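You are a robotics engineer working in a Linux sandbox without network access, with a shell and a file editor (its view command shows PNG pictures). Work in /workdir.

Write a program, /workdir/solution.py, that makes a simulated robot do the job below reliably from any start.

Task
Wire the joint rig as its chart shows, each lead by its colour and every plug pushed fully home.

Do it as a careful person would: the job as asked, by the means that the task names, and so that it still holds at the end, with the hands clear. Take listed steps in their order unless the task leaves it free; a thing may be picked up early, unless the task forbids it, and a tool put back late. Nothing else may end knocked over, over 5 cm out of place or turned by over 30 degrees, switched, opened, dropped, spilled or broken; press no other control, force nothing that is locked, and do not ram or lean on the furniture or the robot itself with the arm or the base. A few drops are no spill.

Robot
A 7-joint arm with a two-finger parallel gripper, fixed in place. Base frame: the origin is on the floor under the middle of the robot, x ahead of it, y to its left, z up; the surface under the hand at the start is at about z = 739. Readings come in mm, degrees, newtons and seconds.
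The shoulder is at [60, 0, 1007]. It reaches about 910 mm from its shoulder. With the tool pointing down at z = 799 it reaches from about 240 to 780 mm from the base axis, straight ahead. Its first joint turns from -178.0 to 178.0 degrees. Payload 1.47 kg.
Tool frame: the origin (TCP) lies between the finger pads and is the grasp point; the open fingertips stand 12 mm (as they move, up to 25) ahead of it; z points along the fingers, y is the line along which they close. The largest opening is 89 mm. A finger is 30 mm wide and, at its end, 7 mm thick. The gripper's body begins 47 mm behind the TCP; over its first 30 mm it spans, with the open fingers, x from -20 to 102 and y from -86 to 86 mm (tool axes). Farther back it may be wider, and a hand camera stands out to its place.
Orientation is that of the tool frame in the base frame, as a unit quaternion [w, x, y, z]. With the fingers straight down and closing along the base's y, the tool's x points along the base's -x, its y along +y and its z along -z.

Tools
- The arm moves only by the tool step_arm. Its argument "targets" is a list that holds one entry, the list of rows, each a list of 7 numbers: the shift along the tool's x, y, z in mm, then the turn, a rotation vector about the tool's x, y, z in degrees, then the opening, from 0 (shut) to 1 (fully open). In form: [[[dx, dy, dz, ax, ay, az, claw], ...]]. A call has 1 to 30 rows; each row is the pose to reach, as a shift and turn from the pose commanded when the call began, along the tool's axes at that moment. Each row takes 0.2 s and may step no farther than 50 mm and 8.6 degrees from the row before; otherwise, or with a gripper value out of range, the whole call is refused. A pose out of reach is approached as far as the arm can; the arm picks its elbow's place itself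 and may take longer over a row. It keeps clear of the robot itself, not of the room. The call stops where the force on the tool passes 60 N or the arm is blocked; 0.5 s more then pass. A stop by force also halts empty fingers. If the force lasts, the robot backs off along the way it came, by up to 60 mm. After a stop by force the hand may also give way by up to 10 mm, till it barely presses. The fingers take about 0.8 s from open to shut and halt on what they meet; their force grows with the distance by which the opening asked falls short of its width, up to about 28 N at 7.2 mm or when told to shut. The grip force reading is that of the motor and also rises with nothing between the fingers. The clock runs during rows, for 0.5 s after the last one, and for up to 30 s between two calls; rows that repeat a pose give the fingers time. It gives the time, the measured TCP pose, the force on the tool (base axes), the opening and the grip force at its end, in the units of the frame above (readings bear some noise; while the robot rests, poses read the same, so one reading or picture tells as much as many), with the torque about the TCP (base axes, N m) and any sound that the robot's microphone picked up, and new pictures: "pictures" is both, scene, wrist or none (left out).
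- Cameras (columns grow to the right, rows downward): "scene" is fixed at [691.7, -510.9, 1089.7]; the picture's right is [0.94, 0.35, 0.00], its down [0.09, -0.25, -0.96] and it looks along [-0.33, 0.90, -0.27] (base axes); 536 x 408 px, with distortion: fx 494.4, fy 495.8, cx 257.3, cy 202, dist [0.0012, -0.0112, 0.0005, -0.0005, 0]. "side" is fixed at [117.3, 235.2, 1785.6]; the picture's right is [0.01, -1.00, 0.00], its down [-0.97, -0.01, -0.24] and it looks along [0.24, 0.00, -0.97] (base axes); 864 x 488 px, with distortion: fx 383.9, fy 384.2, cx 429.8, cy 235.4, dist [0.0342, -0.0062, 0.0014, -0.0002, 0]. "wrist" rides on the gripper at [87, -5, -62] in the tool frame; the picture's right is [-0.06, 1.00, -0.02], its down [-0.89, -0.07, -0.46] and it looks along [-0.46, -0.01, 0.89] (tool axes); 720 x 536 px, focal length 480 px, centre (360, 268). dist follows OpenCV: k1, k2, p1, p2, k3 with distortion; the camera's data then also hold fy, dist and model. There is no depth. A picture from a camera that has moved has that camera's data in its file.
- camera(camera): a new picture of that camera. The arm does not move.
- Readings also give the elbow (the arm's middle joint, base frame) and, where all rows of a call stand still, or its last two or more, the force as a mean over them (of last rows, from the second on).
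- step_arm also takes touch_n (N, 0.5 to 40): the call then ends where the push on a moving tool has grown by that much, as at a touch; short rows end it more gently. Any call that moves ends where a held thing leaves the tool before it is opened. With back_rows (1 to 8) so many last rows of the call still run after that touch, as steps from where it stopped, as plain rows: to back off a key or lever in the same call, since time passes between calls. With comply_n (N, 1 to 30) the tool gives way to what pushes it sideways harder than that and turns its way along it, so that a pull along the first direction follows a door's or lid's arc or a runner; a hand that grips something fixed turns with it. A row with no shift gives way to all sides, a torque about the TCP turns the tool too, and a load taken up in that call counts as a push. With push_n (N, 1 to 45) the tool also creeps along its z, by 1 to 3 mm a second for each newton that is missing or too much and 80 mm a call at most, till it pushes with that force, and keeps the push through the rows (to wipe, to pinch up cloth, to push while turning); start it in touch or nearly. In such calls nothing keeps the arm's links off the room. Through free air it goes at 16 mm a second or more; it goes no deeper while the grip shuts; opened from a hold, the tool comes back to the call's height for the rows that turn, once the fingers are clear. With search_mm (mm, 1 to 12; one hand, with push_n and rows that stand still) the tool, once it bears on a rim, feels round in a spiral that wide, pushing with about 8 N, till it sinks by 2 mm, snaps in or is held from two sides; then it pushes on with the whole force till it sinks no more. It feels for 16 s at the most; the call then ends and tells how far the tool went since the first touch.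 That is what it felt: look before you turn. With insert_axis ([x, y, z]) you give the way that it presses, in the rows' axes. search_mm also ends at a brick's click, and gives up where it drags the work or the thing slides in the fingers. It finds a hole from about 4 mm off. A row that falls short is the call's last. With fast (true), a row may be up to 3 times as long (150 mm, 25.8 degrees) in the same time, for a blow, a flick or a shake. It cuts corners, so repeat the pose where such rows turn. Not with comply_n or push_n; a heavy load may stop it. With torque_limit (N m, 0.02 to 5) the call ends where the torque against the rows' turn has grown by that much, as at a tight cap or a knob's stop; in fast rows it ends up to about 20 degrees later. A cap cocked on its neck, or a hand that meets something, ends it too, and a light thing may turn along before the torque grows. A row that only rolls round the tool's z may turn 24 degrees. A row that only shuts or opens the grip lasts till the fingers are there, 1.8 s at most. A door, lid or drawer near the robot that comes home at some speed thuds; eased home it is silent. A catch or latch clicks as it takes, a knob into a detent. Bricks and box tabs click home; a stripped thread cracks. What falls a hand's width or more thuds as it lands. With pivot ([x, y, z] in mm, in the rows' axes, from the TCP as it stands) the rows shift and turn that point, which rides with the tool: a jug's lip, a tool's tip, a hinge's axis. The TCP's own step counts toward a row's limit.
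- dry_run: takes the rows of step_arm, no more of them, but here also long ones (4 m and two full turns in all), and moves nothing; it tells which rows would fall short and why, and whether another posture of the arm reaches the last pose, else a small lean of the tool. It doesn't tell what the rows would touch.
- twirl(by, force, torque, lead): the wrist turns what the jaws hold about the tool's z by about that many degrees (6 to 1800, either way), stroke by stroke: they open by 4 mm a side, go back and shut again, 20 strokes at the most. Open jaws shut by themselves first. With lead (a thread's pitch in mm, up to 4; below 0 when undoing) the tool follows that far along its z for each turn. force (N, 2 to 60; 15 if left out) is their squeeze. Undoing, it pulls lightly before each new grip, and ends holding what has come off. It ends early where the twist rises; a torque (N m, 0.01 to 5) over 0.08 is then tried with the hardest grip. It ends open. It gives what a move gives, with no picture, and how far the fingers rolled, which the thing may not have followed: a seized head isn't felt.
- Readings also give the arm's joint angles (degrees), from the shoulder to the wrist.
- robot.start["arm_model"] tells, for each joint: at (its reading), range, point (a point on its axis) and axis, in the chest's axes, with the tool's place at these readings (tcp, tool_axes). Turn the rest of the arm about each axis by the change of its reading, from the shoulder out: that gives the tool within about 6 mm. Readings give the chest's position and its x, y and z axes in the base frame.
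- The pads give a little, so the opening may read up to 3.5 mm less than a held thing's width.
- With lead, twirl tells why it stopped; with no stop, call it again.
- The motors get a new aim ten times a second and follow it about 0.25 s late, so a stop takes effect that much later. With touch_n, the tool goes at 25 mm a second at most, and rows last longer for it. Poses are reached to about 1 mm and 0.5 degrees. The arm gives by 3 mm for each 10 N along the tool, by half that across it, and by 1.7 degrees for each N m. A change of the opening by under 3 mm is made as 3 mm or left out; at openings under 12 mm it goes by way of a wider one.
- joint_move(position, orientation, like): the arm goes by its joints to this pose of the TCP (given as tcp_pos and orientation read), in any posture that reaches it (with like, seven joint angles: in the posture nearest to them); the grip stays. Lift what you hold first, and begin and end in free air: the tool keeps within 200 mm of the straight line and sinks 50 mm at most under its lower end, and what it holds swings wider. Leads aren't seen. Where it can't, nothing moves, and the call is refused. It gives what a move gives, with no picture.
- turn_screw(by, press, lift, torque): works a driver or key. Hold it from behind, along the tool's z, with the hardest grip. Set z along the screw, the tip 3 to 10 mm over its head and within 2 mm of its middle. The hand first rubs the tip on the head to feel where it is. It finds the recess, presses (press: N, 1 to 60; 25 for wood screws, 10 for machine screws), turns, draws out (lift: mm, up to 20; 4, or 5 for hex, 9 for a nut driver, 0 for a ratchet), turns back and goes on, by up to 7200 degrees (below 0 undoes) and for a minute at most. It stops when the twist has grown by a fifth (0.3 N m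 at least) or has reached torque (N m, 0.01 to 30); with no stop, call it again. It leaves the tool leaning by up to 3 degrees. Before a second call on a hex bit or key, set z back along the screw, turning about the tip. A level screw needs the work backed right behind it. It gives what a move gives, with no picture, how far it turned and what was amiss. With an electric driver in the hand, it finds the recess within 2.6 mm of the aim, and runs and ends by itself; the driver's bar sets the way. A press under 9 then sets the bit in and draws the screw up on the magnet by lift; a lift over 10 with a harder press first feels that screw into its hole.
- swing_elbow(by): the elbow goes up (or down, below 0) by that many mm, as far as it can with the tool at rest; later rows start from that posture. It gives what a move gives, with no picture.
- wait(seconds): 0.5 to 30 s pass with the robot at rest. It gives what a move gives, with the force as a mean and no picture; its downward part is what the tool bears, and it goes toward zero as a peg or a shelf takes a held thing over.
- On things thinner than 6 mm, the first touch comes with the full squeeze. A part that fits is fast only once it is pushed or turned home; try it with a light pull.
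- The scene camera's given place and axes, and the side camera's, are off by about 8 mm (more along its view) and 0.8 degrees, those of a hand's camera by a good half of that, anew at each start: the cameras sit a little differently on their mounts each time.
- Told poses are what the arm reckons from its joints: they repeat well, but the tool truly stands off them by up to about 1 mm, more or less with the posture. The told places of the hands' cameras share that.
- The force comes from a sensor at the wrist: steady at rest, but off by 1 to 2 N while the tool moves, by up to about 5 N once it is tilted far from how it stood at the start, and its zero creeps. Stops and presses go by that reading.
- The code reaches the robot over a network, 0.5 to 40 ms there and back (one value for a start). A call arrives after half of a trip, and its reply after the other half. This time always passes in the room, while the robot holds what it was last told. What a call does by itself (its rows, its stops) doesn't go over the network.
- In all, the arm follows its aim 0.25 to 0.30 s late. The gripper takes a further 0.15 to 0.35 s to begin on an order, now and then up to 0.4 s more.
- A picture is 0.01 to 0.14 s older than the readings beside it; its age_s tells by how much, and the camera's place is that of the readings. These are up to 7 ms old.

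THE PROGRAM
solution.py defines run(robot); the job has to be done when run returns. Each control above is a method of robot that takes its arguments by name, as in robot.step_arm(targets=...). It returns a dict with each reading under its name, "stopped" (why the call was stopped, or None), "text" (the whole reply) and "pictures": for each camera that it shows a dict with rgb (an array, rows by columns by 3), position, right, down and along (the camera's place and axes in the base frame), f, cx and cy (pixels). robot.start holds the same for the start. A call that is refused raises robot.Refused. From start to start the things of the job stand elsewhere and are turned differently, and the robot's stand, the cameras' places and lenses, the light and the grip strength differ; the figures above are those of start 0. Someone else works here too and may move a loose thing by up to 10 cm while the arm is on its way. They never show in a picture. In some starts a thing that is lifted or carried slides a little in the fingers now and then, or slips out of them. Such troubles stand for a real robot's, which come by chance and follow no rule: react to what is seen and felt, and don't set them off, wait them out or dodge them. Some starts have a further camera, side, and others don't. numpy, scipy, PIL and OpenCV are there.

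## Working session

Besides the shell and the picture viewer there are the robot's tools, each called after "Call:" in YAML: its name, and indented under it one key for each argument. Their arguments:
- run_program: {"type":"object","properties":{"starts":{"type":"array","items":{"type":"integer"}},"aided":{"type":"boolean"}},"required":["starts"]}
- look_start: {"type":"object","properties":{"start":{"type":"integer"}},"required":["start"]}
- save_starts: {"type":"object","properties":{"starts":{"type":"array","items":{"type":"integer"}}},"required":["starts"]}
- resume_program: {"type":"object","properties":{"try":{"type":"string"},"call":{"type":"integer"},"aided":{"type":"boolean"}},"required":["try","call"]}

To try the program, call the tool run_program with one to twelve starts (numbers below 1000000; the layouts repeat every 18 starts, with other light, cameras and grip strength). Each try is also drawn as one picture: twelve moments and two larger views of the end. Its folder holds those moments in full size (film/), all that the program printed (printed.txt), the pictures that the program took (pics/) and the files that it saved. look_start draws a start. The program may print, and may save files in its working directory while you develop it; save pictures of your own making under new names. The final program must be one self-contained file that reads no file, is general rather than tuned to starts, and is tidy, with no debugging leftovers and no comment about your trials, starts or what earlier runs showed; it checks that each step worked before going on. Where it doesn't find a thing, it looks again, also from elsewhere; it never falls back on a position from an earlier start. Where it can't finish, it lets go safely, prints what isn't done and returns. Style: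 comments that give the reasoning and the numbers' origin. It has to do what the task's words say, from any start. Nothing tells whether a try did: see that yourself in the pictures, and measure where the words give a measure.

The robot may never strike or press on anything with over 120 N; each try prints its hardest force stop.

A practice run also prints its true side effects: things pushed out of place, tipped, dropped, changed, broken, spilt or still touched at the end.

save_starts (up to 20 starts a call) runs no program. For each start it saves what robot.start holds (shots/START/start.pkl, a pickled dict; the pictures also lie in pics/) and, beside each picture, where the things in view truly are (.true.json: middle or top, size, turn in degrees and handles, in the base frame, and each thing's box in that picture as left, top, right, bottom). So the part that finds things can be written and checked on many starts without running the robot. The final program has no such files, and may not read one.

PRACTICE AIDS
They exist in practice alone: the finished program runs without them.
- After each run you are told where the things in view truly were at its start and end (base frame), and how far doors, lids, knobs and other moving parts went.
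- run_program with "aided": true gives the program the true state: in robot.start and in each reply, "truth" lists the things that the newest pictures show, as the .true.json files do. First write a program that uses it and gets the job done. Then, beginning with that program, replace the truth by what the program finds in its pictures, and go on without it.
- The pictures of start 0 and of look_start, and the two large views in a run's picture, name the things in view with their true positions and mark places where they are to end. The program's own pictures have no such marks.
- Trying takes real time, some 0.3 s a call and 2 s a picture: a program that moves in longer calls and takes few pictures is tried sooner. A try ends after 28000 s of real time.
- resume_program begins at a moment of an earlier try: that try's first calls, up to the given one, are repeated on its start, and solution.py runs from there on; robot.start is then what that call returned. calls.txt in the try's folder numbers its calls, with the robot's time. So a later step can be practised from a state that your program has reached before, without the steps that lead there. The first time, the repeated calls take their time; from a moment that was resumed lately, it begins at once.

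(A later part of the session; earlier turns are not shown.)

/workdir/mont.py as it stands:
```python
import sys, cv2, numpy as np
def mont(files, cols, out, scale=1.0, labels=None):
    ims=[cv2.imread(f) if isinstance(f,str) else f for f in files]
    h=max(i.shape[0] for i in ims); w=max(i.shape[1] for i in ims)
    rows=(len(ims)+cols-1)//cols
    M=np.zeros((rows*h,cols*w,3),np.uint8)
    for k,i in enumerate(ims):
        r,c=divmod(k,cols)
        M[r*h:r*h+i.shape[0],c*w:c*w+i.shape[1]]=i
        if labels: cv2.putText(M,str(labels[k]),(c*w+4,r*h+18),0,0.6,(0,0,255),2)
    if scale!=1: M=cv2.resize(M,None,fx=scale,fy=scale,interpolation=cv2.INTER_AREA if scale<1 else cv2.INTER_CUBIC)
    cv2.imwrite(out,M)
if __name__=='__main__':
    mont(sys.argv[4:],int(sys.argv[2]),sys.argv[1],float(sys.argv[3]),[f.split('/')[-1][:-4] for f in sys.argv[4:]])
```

View /workdir/v/side0.png

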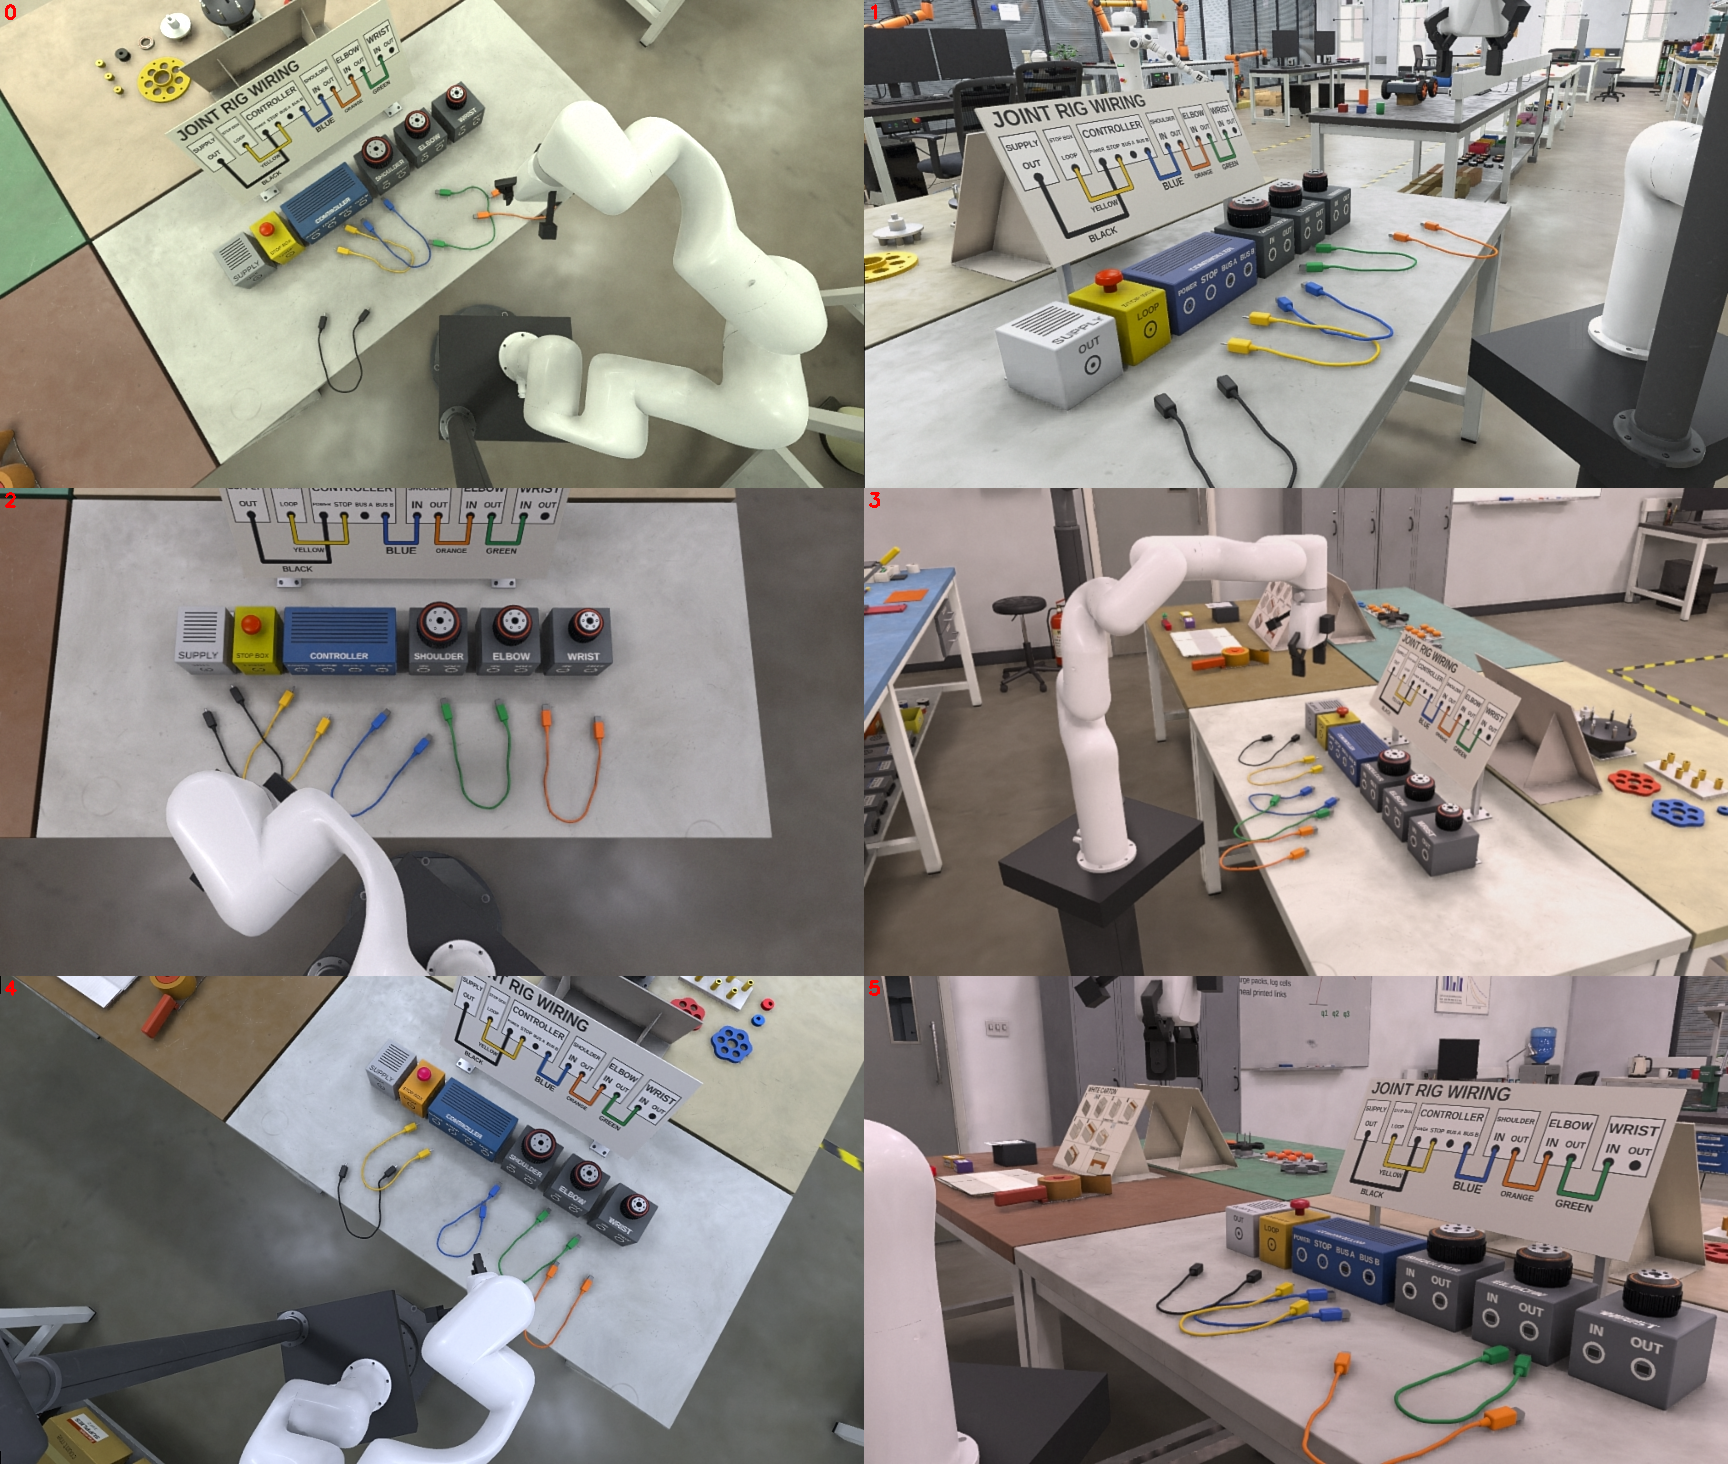

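View /workdir/v/side1.png

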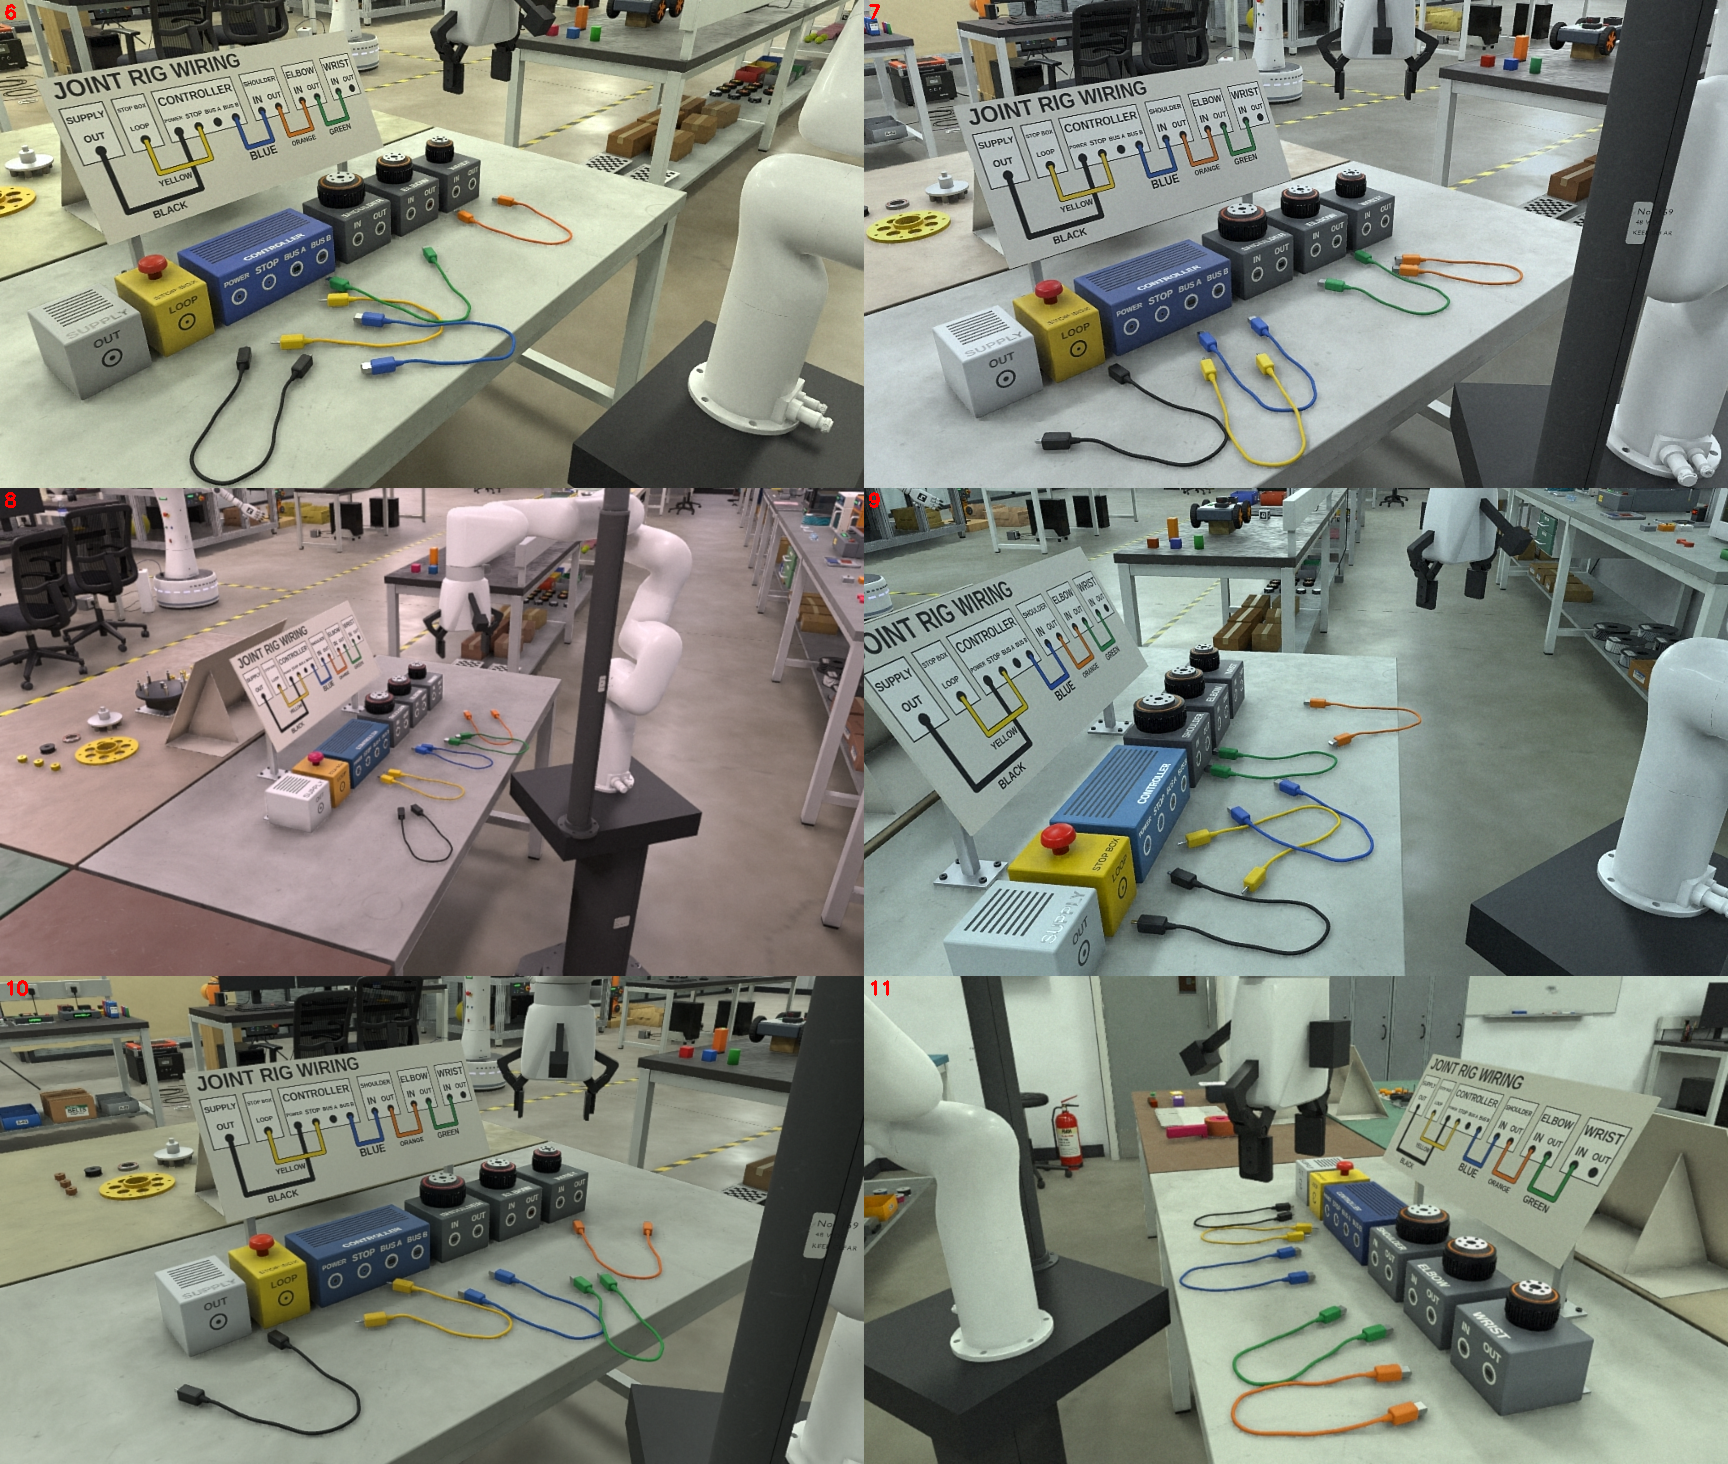

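View /workdir/v/side2.png

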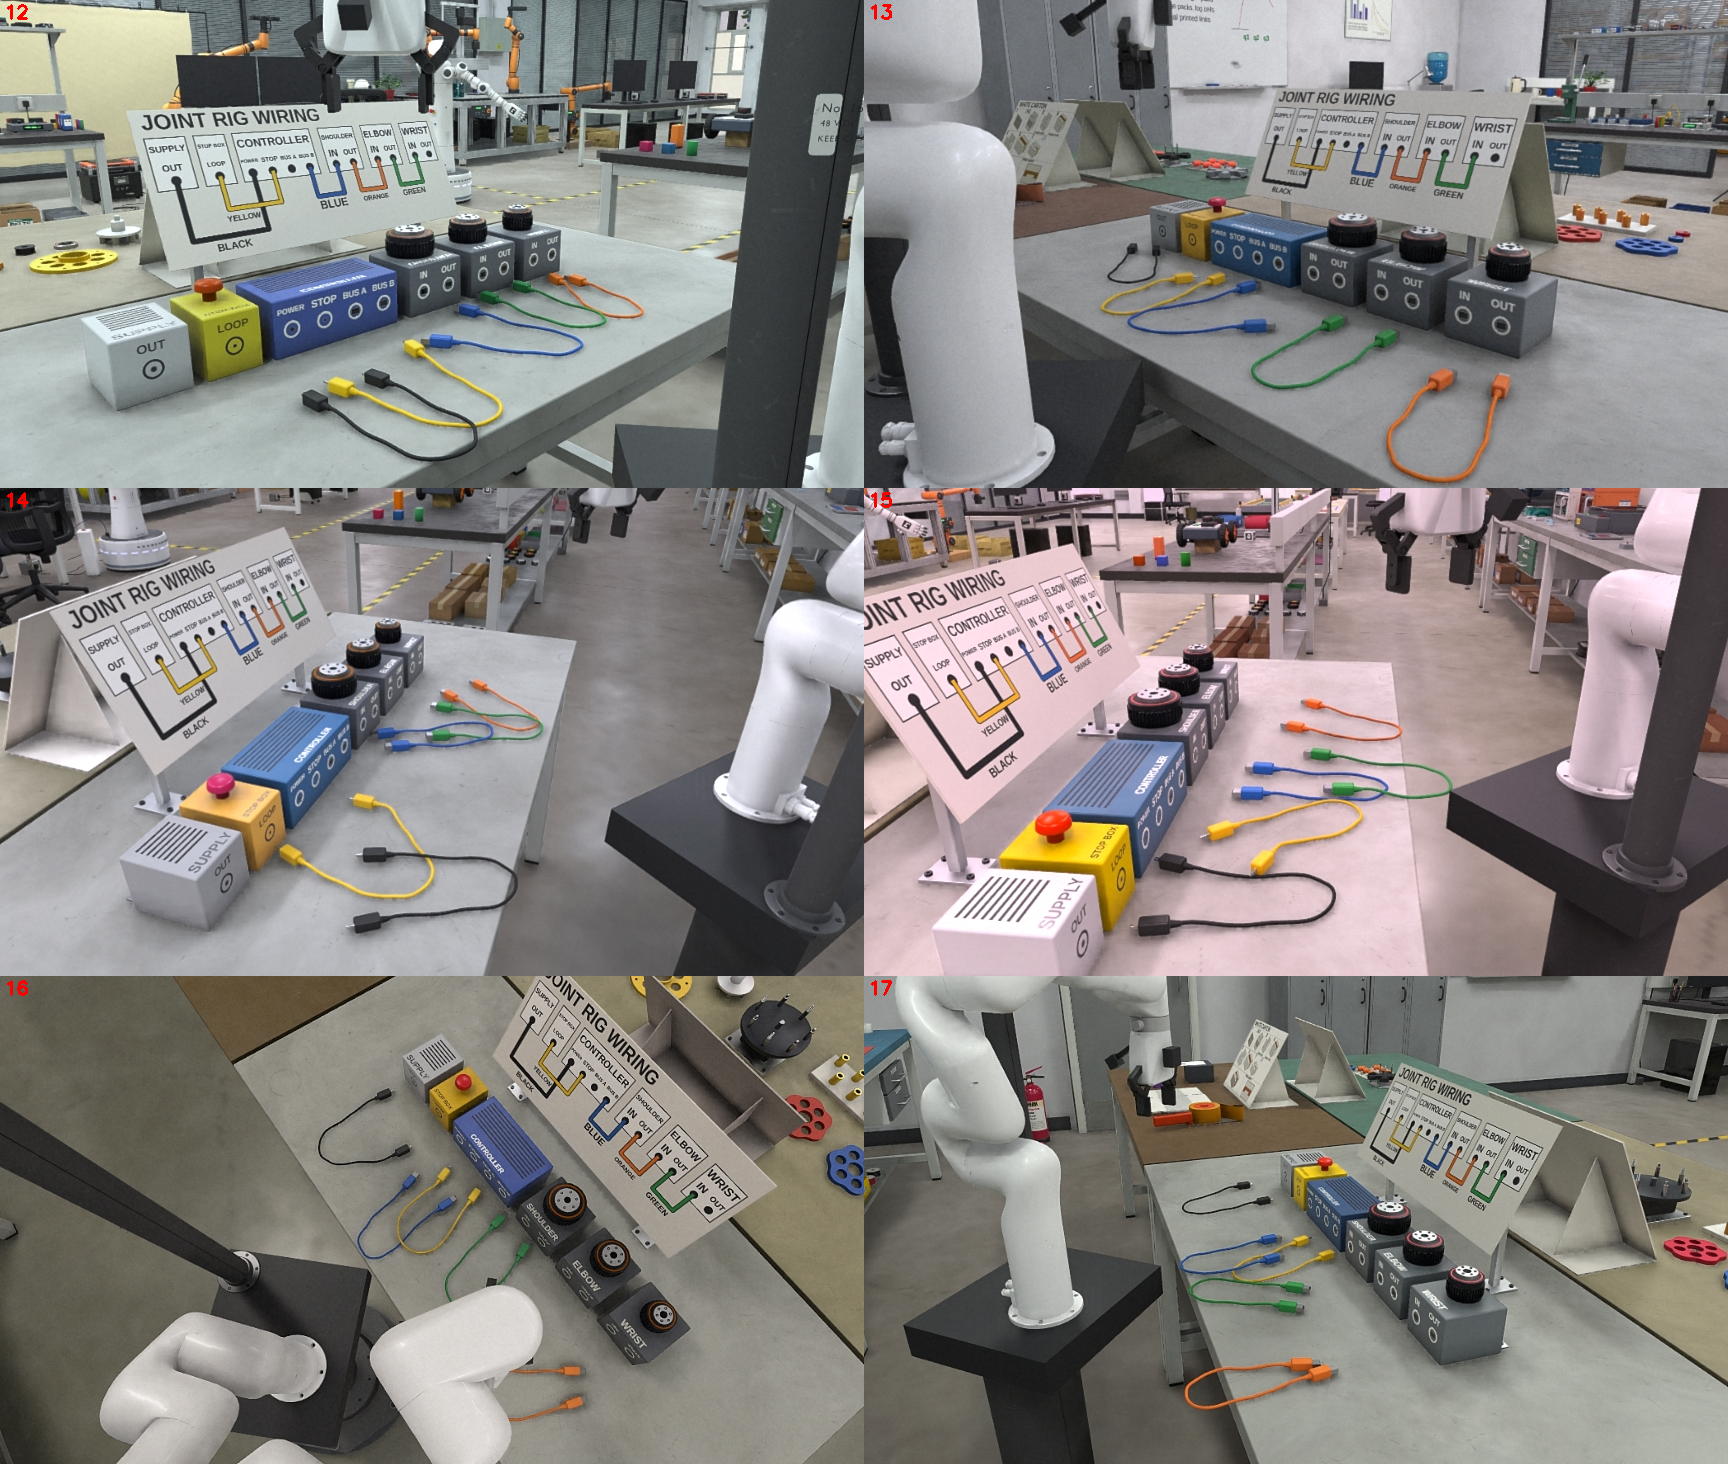

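View /workdir/v/wrist0.png

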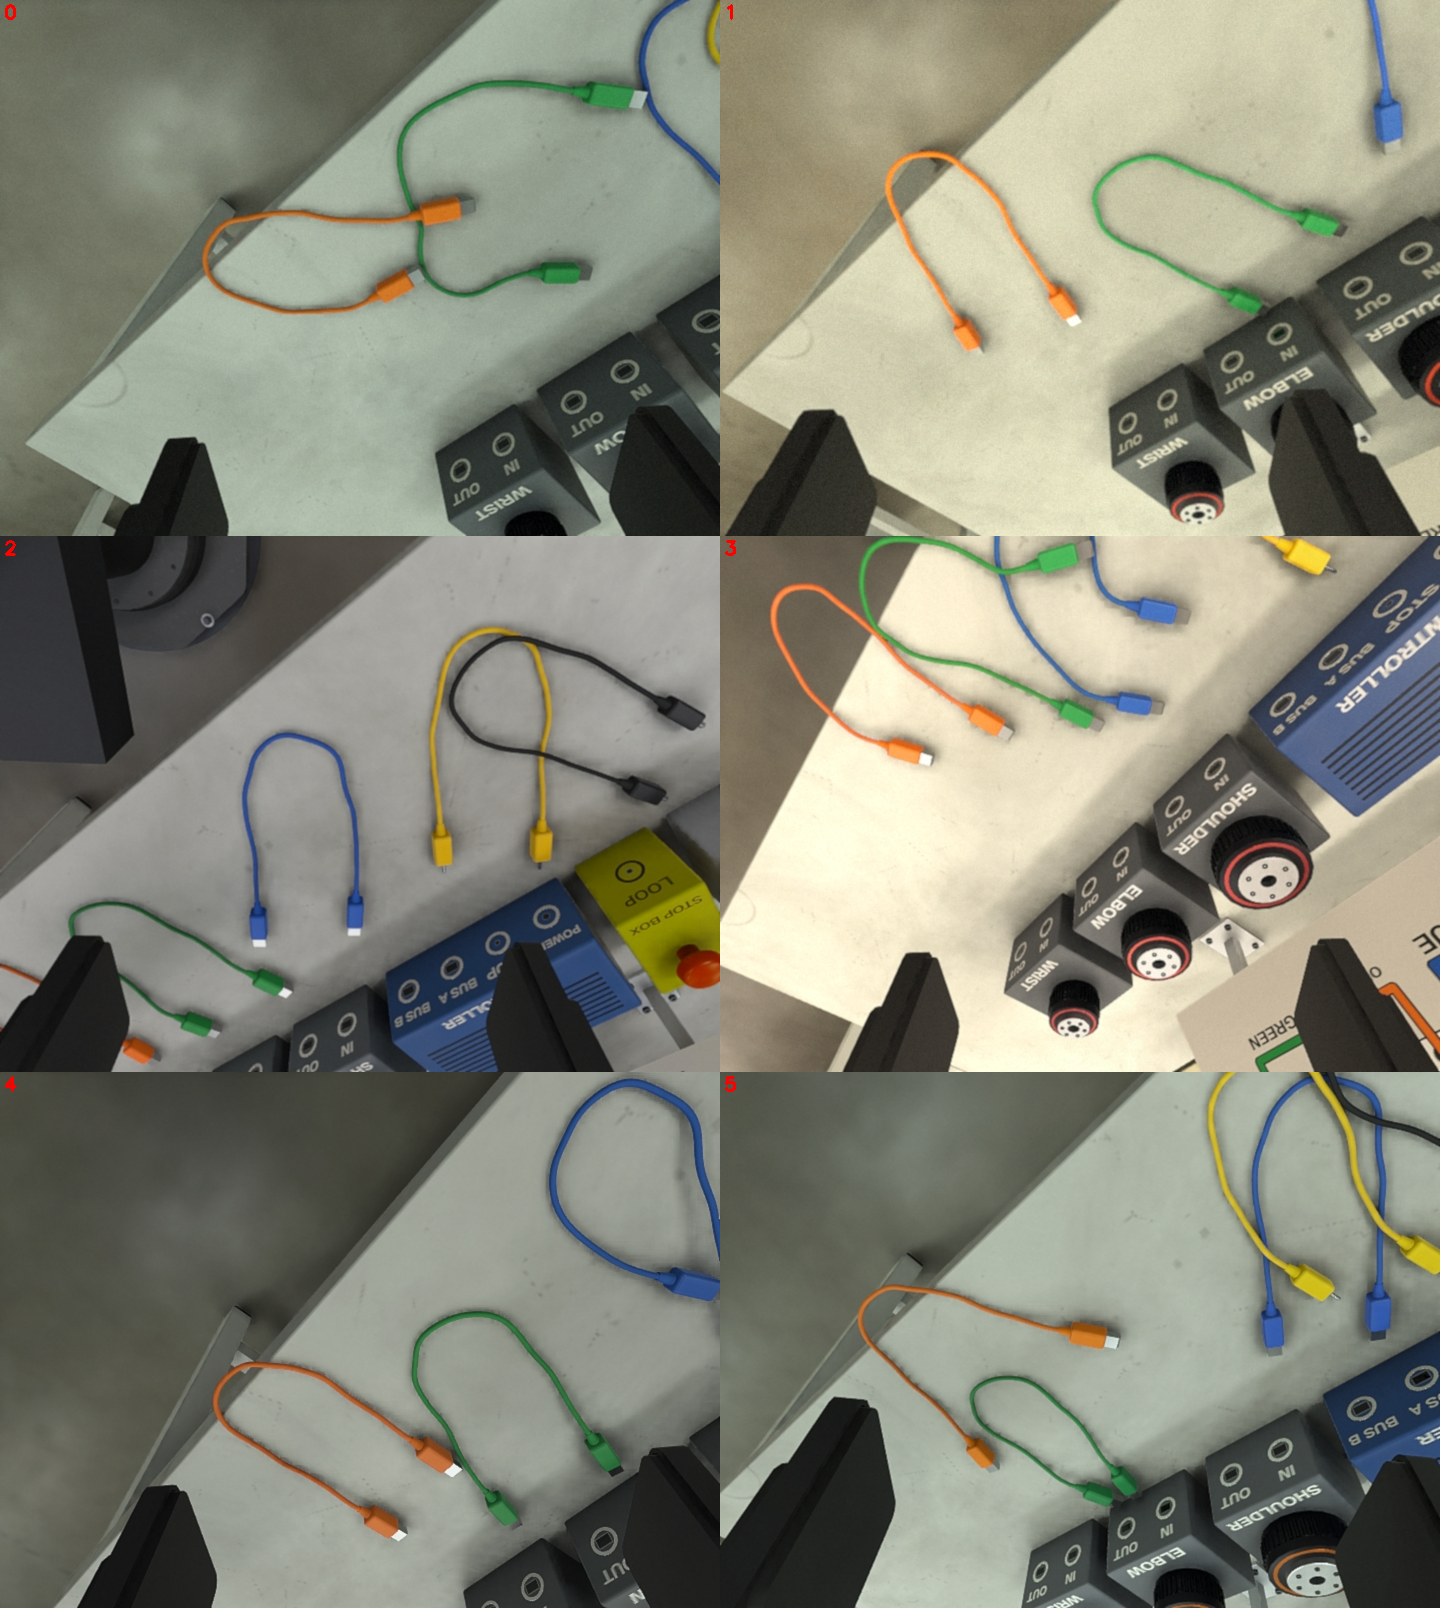

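```bash
cd /workdir && python3 -c "
import json, numpy as np
for i in range(18):
    t=json.load(open(f'shots/{i}/pics/000_side.true.json'))['things']
    print(i, set(x['name'] for x in t if 'plug' not in x['name'] and 'lead' not in x['name']), ' '.join('%s%s/%s/%s'%(x['name'][:3],[int(v) for v in x['size']],x['tilt'],int(x['centre'][2])) for x in t if 'plug' in x['name']).replace(', ',','))
"; python3 -c "import cv2,scipy,numpy;print(cv2.__version__,scipy.__version__,numpy.__version__)"; python3 -c "import torch" ; python3 -c "import matplotlib"; which gcc
```

```text
0 set() bla[16,16,42]/90/747 bla[16,16,42]/90/747 yel[16,16,46]/90/747 yel[16,16,46]/90/747 blu[16,16,45]/90/747 blu[16,16,45]/90/747 ora[16,16,45]/90/747 ora[16,16,45]/90/747 gre[16,16,45]/90/747 gre[16,16,45]/90/747
1 set() bla[16,16,42]/90/753 bla[16,16,42]/90/753 yel[16,16,46]/90/753 yel[16,16,46]/88/753 blu[16,16,45]/85/754 blu[16,16,45]/90/753 ora[16,16,45]/90/753 ora[16,16,45]/90/753 gre[16,16,45]/90/753 gre[16,16,45]/90/753
2 set() bla[16,16,42]/90/743 bla[16,16,42]/90/743 yel[16,16,46]/90/743 yel[16,16,46]/90/743 blu[16,16,45]/90/743 blu[16,16,45]/90/743 ora[16,16,45]/90/743 ora[16,16,45]/90/743 gre[16,16,45]/90/743 gre[16,16,45]/90/743
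3 set() bla[16,16,42]/90/744 bla[16,16,42]/90/744 yel[16,16,46]/90/744 yel[16,16,46]/90/744 blu[16,16,45]/90/744 blu[16,16,45]/90/744 ora[16,16,45]/90/744 ora[16,16,45]/89/745 gre[16,16,45]/88/745 gre[16,16,45]/90/744
4 set() bla[16,16,42]/90/755 bla[16,16,42]/87/755 yel[16,16,46]/90/755 yel[16,16,46]/90/755 blu[16,16,45]/87/756 blu[16,16,45]/90/755 ora[16,16,45]/90/755 ora[16,16,45]/90/755 gre[16,16,45]/90/755 gre[16,16,45]/90/755
5 set() bla[16,16,42]/90/741 bla[16,16,42]/90/741 yel[16,16,46]/90/741 yel[16,16,46]/90/741 blu[16,16,45]/90/741 blu[16,16,45]/90/741 ora[16,16,45]/90/741 ora[16,16,45]/90/741 gre[16,16,45]/90/741 gre[16,16,45]/90/741
6 set() bla[16,16,42]/90/751 bla[16,16,42]/90/751 yel[16,16,46]/90/751 yel[16,16,46]/90/751 blu[16,16,45]/90/751 blu[16,16,45]/89/751 ora[16,16,45]/90/751 ora[16,16,45]/90/751 gre[16,16,45]/85/751 gre[16,16,45]/90/751
7 set() bla[16,16,42]/90/745 bla[16,16,42]/90/745 yel[16,16,46]/90/745 yel[16,16,46]/89/745 blu[16,16,45]/90/745 blu[16,16,45]/90/745 ora[16,16,45]/90/745 ora[16,16,45]/90/745 gre[16,16,45]/90/745 gre[16,16,45]/90/745
8 set() bla[16,16,42]/90/749 bla[16,16,42]/90/749 yel[16,16,46]/90/749 yel[16,16,46]/90/749 blu[16,16,45]/90/749 blu[16,16,45]/90/749 ora[16,16,45]/90/749 ora[16,16,45]/90/749 gre[16,16,45]/90/749 gre[16,16,45]/90/749
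9 set() bla[16,16,42]/90/758 bla[16,16,42]/90/758 yel[16,16,46]/90/758 yel[16,16,46]/90/758 blu[16,16,45]/90/758 blu[16,16,45]/90/758 ora[16,16,45]/90/758 ora[16,16,45]/90/758 gre[16,16,45]/90/758 gre[16,16,45]/90/758
10 set() bla[16,16,42]/90/755 bla[16,16,42]/90/755 yel[16,16,46]/90/755 yel[16,16,46]/90/755 blu[16,16,45]/90/755 blu[16,16,45]/90/755 ora[16,16,45]/90/755 ora[16,16,45]/90/755 gre[16,16,45]/90/755 gre[16,16,45]/90/755
11 set() bla[16,16,42]/90/741 bla[16,16,42]/90/741 yel[16,16,46]/90/741 yel[16,16,46]/90/741 blu[16,16,45]/90/741 blu[16,16,45]/90/741 ora[16,16,45]/90/741 ora[16,16,45]/90/741 gre[16,16,45]/90/741 gre[16,16,45]/90/741
12 set() bla[16,16,42]/90/746 bla[16,16,42]/90/746 yel[16,16,46]/90/746 yel[16,16,46]/90/746 blu[16,16,45]/90/746 blu[16,16,45]/90/746 ora[16,16,45]/90/746 ora[16,16,45]/90/746 gre[16,16,45]/90/746 gre[16,16,45]/90/746
13 set() bla[16,16,42]/90/748 bla[16,16,42]/90/748 yel[16,16,46]/90/748 yel[16,16,46]/90/748 blu[16,16,45]/90/748 blu[16,16,45]/90/748 ora[16,16,45]/90/748 ora[16,16,45]/90/748 gre[16,16,45]/90/748 gre[16,16,45]/90/748
14 set() bla[16,16,42]/90/738 bla[16,16,42]/88/739 yel[16,16,46]/90/738 yel[16,16,46]/90/738 blu[16,16,45]/90/738 blu[16,16,45]/90/738 ora[16,16,45]/90/738 ora[16,16,45]/90/738 gre[16,16,45]/90/738 gre[16,16,45]/89/738
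15 set() bla[16,16,42]/90/746 bla[16,16,42]/90/746 yel[16,16,46]/90/746 yel[16,16,46]/90/746 blu[16,16,45]/90/746 blu[16,16,45]/90/746 ora[16,16,45]/90/746 ora[16,16,45]/90/746 gre[16,16,45]/90/746 gre[16,16,45]/90/746
16 set() bla[16,16,42]/90/746 bla[16,16,42]/90/746 yel[16,16,46]/90/746 yel[16,16,46]/90/746 blu[16,16,45]/90/746 blu[16,16,45]/90/746 ora[16,16,45]/90/746 ora[16,16,45]/90/746 gre[16,16,45]/90/746 gre[16,16,45]/90/746
17 set() bla[16,16,42]/90/752 bla[16,16,42]/90/752 yel[16,16,46]/90/752 yel[16,16,46]/90/752 blu[16,16,45]/90/752 blu[16,16,45]/88/752 ora[16,16,45]/90/752 ora[16,16,45]/90/752 gre[16,16,45]/90/752 gre[16,16,45]/90/752
4.12.0 1.16.1 2.3.5Traceback (most recent call last):
  File "<string>", line 1, in <module>
    import torch
ModuleNotFoundError: No module named 'torch'
Traceback (most recent call last):
  File "<string>", line 1, in <module>
    import matplotlib
ModuleNotFoundError: No module named 'matplotlib'
which: no gcc in (/usr/local/sbin:/usr/local/bin:/usr/sbin:/usr/bin:/sbin:/bin)
```

Call:
look_start:
  start: 2

```text
time: 0.0
tcp_pos: [81.1, 394.0, 1037.3]
orientation: [0.0, 0.001, 1.0, 0.0]
contact_force: [0.0, 0.0, 0.0]
wrist_torque: [0.0, 0.0, 0.0]
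gripper_width: 88.9
grasp_force: 0.1
joint angles: [87.0, -16.4, 0.0, 122.2, 0.0, 74.1, -93.0]
elbow: [58.0, -31.9, 1303.1]
chest position: [-0.0, -0.1, 1006.9]
chest axes: [[1.0, -0.0004, 0.0], [0.0004, 1.0, 0.0], [0.0, 0.0, 1.0]]
pictures: runs/002_start2/pics/000_scene.png, runs/002_start2/pics/000_wrist.png, runs/002_start2/pics/000_side.png
```

```bash
cd /workdir && cat > geo0.py <<'E'
import pickle, numpy as np
def ray(p,u,v):
    d=p['right']*(u-p['cx'])/p['f']+p['down']*(v-p['cy'])/p.get('fy',p['f'])+p['along']
    return d
def hit(p,u,v,z):
    d=ray(p,u,v); return p['position']+d*(z-p['position'][2])/d[2]
s=pickle.load(open('shots/2/start.pkl','rb'))
p=s['pictures']['side']
a=hit(p,187,675-488,735);b=hit(p,601,675-488,735)
print(a,b,np.linalg.norm(b-a),np.degrees(np.arctan2(*(b-a)[1::-1])))
a=hit(p,38,836-488,735);b=hit(p,770,836-488,735); print('table edge',a,b)
E
python3 geo0.py
```

```text
[134.78246531 787.78410368 735.        ] [683.27284431 166.97351612 735.        ] 828.4005561875098 -48.53918397599906
table edge [-276.11381602  773.95390199  735.        ] [ 645.67733058 -269.37835184  735.        ]
```

View /workdir/runs/002_start2/pics/000_side.png

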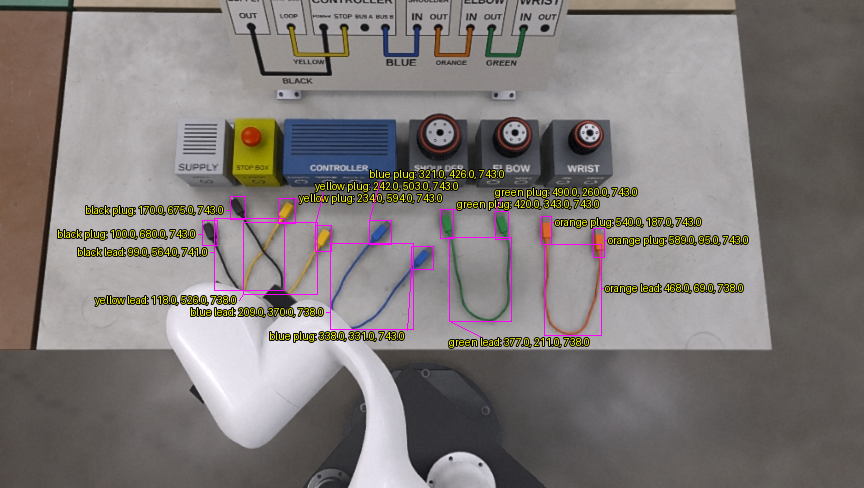

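```bash
cd /workdir && cat > xlib.py <<'E'
import pickle, numpy as np
from scipy.spatial.transform import Rotation as Rot
def quat2R(q): return Rot.from_quat([q[1],q[2],q[3],q[0]]).as_matrix()
def toolR(yaw,tilt=0,flip=False):
    """tool -x points along heading yaw; tilt>0 leans fingers forward"""
    f=np.array([np.cos(np.radians(yaw)),np.sin(np.radians(yaw)),0]); up=np.array([0,0,1.])
    t=np.radians(tilt)
    z=-up*np.cos(t)+f*np.sin(t); x=-f*np.cos(t)-up*np.sin(t)
    if flip: x=-x
    return np.column_stack([x,np.cross(z,x),z])
class Arm:
    def __init__(s,robot):
        s.r=robot; s.last=robot.start; s.sync(); s.claw=min(1,s.last['gripper_width']/89); s.log=[]
    def sync(s):
        s.p=np.array(s.last['tcp_pos'],float); s.R=quat2R(s.last['orientation'])
    def rows(s,p,R,claw,step=45,turn=8):
        d=s.R.T@(p-s.p); a=np.degrees(Rot.from_matrix(s.R.T@R).as_rotvec())
        n=int(max(1,np.ceil(np.linalg.norm(d)/step),np.ceil(np.linalg.norm(a)/turn)))
        return [[*map(float,d*k/n),*map(float,a*k/n),float(claw)] for k in range(1,n+1)]
    def go(s,p,R=None,claw=None,step=45,turn=8,hold=0,**kw):
        p=np.array(p,float); R=s.R if R is None else R; claw=s.claw if claw is None else claw
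        rows=s.rows(p,R,claw,step,turn); rows+=[rows[-1]]*hold
        s.last=s.r.step_arm(targets=[rows],**kw); s.claw=claw
        if s.last['stopped'] or kw.get('push_n'): s.sync()
        else: s.p,s.R=p,R
        e=np.array(s.last['tcp_pos'])-p; ea=np.degrees(Rot.from_matrix(R.T@quat2R(s.last['orientation'])).as_rotvec())
        print('go',np.round(p,1),'err',np.round(e,1),np.round(ea,2),'F',s.last['contact_force'],'w',s.last['gripper_width'],'t',s.last['time'],s.last['stopped'],s.last['joint angles'])
        return s.last
    def snap(s,cam='wrist'):
        r=s.r.camera(camera=cam); s.log.append(r); return r
    def save(s,name='log.pkl'):
        pickle.dump(s.log,open(name,'wb'))
E
cat xlib.py > solution.py; cat >> solution.py <<'E'
def run(robot):
    import time
    A=Arm(robot); yaw=41.5
    n=np.array([np.cos(np.radians(yaw)),np.sin(np.radians(yaw)),0]); e=np.array([n[1],-n[0],0]); up=np.array([0,0,1.])
    O=np.array([409,477,735.])
    t0=time.time()
    for u in (-280,-90,90,280):
        A.go(O+e*u-n*140+up*200,toolR(yaw),hold=2); r=A.snap()
    print(r['text'], r.keys(), time.time()-t0)
    for u in (330,200,70,-60,-190,-320):
        A.go(O+e*u-n*75+up*75,toolR(yaw,15),hold=2); A.snap()
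    A.snap('scene'); A.snap('side')
    A.go(O-n*150+up*200,toolR(yaw,0),hold=2)
    A.go(O-n*50+up*300,toolR(yaw,35),hold=2); A.snap()
    A.go(A.p,claw=0.2,hold=7); A.snap()
    print(A.last['text'])
    A.snap('scene')
    A.save()
    print(time.time()-t0)
E
```

```text
(no output)
```

Call:
run_program:
  starts: [2]
  aided: true

```text
start 2: the program ran to its end; ended at 24 s after 28 calls; force stops 0; side effects: none; picture: runs/003_start2/film.png
truly, at the start (base frame, mm): black lead middle [99.0, 564.0, 741.0]; black plug middle [100.0, 680.0, 743.0], turned -23.0 degrees; black plug middle [170.0, 675.0, 743.0], turned -17.0 degrees; yellow lead middle [118.0, 526.0, 738.0]; yellow plug middle [234.0, 594.0, 743.0], turned -78.0 degrees; yellow plug middle [242.0, 503.0, 743.0], turned -78.0 degrees; blue lead middle [209.0, 370.0, 738.0]; blue plug middle [321.0, 426.0, 743.0], turned -89.0 degrees; blue plug middle [338.0, 331.0, 743.0], turned -89.0 degrees; orange lead middle [468.0, 69.0, 738.0]; orange plug middle [540.0, 187.0, 743.0], turned -47.0 degrees; orange plug middle [589.0, 95.0, 743.0], turned -48.0 degrees; green lead middle [377.0, 211.0, 738.0]; green plug middle [420.0, 343.0, 743.0], turned -34.0 degrees; green plug middle [490.0, 260.0, 743.0], turned -32.0 degrees
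truly, at the end (base frame, mm): black lead middle [99.0, 564.0, 741.0]; black plug middle [100.0, 680.0, 743.0], turned -23.0 degrees; black plug middle [170.0, 675.0, 743.0], turned -17.0 degrees; yellow lead middle [118.0, 526.0, 738.0]; yellow plug middle [234.0, 594.0, 743.0], turned -78.0 degrees; yellow plug middle [242.0, 503.0, 743.0], turned -78.0 degrees; blue lead middle [209.0, 370.0, 738.0]; blue plug middle [338.0, 331.0, 743.0], turned -89.0 degrees; orange lead middle [468.0, 69.0, 738.0]; orange plug middle [540.0, 187.0, 743.0], turned -47.0 degrees; orange plug middle [589.0, 95.0, 743.0], turned -48.0 degrees; green lead middle [377.0, 211.0, 738.0]; green plug middle [420.0, 343.0, 743.0], turned -34.0 degrees; green plug middle [490.0, 260.0, 743.0], turned -32.0 degrees
.0] w 88.9 t 2.2 None [82.8, 25.9, 2.0, 87.8, -1.0, 66.1, -136.7]
go [244.5 451.6 935. ] err [-0.2 -0.1 -0.5] [-0.04  0.11 -0.08] F [-0.2, 0.3, 0.1] w 88.9 t 4.2 None [72.4, 5.3, -4.8, 116.1, 0.6, 58.7, -154.2]
go [363.8 316.8 935. ] err [-0.3  0.1 -0.2] [-0.04  0.11 -0.08] F [-0.3, 0.0, -0.1] w 88.9 t 6.0 None [60.3, -3.8, -13.8, 126.6, -1.1, 57.1, -174.5]
go [489.7 174.5 935. ] err [ 0.6 -0.  -0.5] [-0.04  0.11 -0.08] F [-0.1, 0.3, 0.0] w 88.9 t 8.2 None [119.2, -28.8, -87.9, 119.6, -32.0, 65.4, -175.4]
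taken dict_keys(['stopped', 'text', 'taken', 'truth', 'pictures']) 5.68945837020874
go [571.5 180.1 810. ] err [-0.3  0.9 -0.2] [0.06 0.28 0.06] F [0.0, 0.1, 0.0] w 88.9 t 10.0 None [132.6, -49.5, -110.1, 119.5, -63.5, 42.6, -163.1]
go [485.4 277.5 810. ] err [-0.6  0.3  0. ] [0.05 0.27 0.02] F [-0.1, 0.4, 0.0] w 88.9 t 11.6 None [141.8, -43.4, -108.2, 127.6, -66.5, 39.6, -144.4]
go [399.2 374.9 810. ] err [-0.5  0.2 -0.1] [0.13 0.05 0.01] F [0.2, 0.3, 0.0] w 88.9 t 13.2 None [158.6, -40.7, -109.0, 128.1, -68.8, 40.6, -126.1]
go [313.1 472.2 810. ] err [-0.5  0.5  0.4] [0.13 0.05 0.01] F [0.1, 0.1, 0.2] w 88.9 t 14.8 None [175.5, -55.8, -102.8, 119.8, -79.7, 58.3, -108.6]
go [226.9 569.6 810. ] err [ 74.9 -84.8  -0.2] [-0.05 -0.13 -0.08] F [0.1, 0.0, -0.1] w 88.9 t 15.7 None [175.4, -78.5, -90.6, 118.3, -94.7, 79.5, -106.5]
go [140.8 667.  810. ] err [ 1.611e+02 -1.821e+02  1.000e-01] [ 0.05 -0.09 -0.09] F [0.0, 0.0, 0.0] w 88.9 t 16.5 None [175.4, -78.4, -90.6, 118.2, -94.6, 79.6, -106.4]
go [296.7 377.6 935. ] err [ 1.613e+02 -1.826e+02 -1.000e-01] [-0.25  0.03  0.03] F [-0.2, 0.2, -0.3] w 88.9 t 19.1 None [131.4, -77.8, -69.4, 119.3, -68.7, 101.2, -146.4]
go [ 371.6  443.9 1035. ] err [ 161.9 -182.9    0.3] [-0.1   0.11  0.02] F [0.0, 0.2, 0.1] w 88.9 t 21.1 None [129.8, -83.2, -62.7, 122.7, -88.6, 79.9, -145.3]
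go [ 371.6  443.9 1035. ] err [ 161.6 -182.9    0.2] [-0.1   0.11  0.02] F [0.0, 0.6, 0.1] w 17.6 t 24.1 None [129.7, -83.2, -62.7, 122.8, -88.6, 79.8, -145.3]
time: 24.1
tcp_pos: [533.2, 261.0, 1035.2]
orientation: [0.28, -0.338, 0.892, 0.107]
contact_force: [0.0, 0.6, 0.1]
mean force: [0.02, 0.48, 0.18]
wrist_torque: [-0.08, 0.01, -0.03]
gripper_width: 17.6
grasp_force: 0.1
joint angles: [129.7, -83.2, -62.7, 122.8, -88.6, 79.8, -145.3]
elbow: [280.1, -192.1, 1066.0]
joints allow a turn about the tool's z of: [320.0, -30.0]
chest position: [-0.0, -0.1, 1006.9]
chest axes: [[1.0, 0.0, 0.0], [0.0, 1.0, 0.0], [0.0, 0.0, 1.0]]
18.169097423553467
```

```bash
cd /workdir && ls runs/003_start2 runs/003_start2/pics; cat runs/003_start2/calls.txt | cut -c1-200 | head -40; python3 mont.py v/a.png 2 1 $(ls runs/003_start2/pics/*wrist.png | sed -n 2,9p)
```

```text
runs/003_start2:
calls.txt
film
film.png
log.pkl
pics
printed.txt
solution.py

runs/003_start2/pics:
000_scene.json
000_scene.png
000_side.json
000_side.png
000_wrist.json
000_wrist.png
002_wrist.json
002_wrist.png
004_wrist.json
004_wrist.png
007_wrist.json
007_wrist.png
009_wrist.json
009_wrist.png
011_wrist.json
011_wrist.png
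014_wrist.json
014_wrist.png
016_wrist.json
016_wrist.png
018_wrist.json
018_wrist.png
020_wrist.json
020_wrist.png
022_wrist.json
022_wrist.png
023_scene.json
023_scene.png
024_side.json
024_side.png
027_wrist.json
027_wrist.png
030_wrist.json
030_wrist.png
031_scene.json
031_scene.png
1 2.2 s step_arm
2 2.2 s camera
3 4.2 s step_arm
4 4.2 s camera
5 6.0 s step_arm
6 6.0 s camera
7 8.2 s step_arm
8 8.2 s camera
9 10.0 s step_arm
10 10.0 s camera
11 11.6 s step_arm
12 11.6 s camera
13 13.2 s step_arm
14 13.2 s camera
15 14.8 s step_arm
16 14.8 s camera
17 15.7 s step_arm
18 15.7 s camera
19 16.5 s step_arm
20 16.5 s camera
21 16.6 s camera
22 16.6 s camera
23 19.1 s step_arm
24 21.1 s step_arm
25 21.1 s camera
26 24.1 s step_arm
27 24.1 s camera
28 24.1 s camera
```

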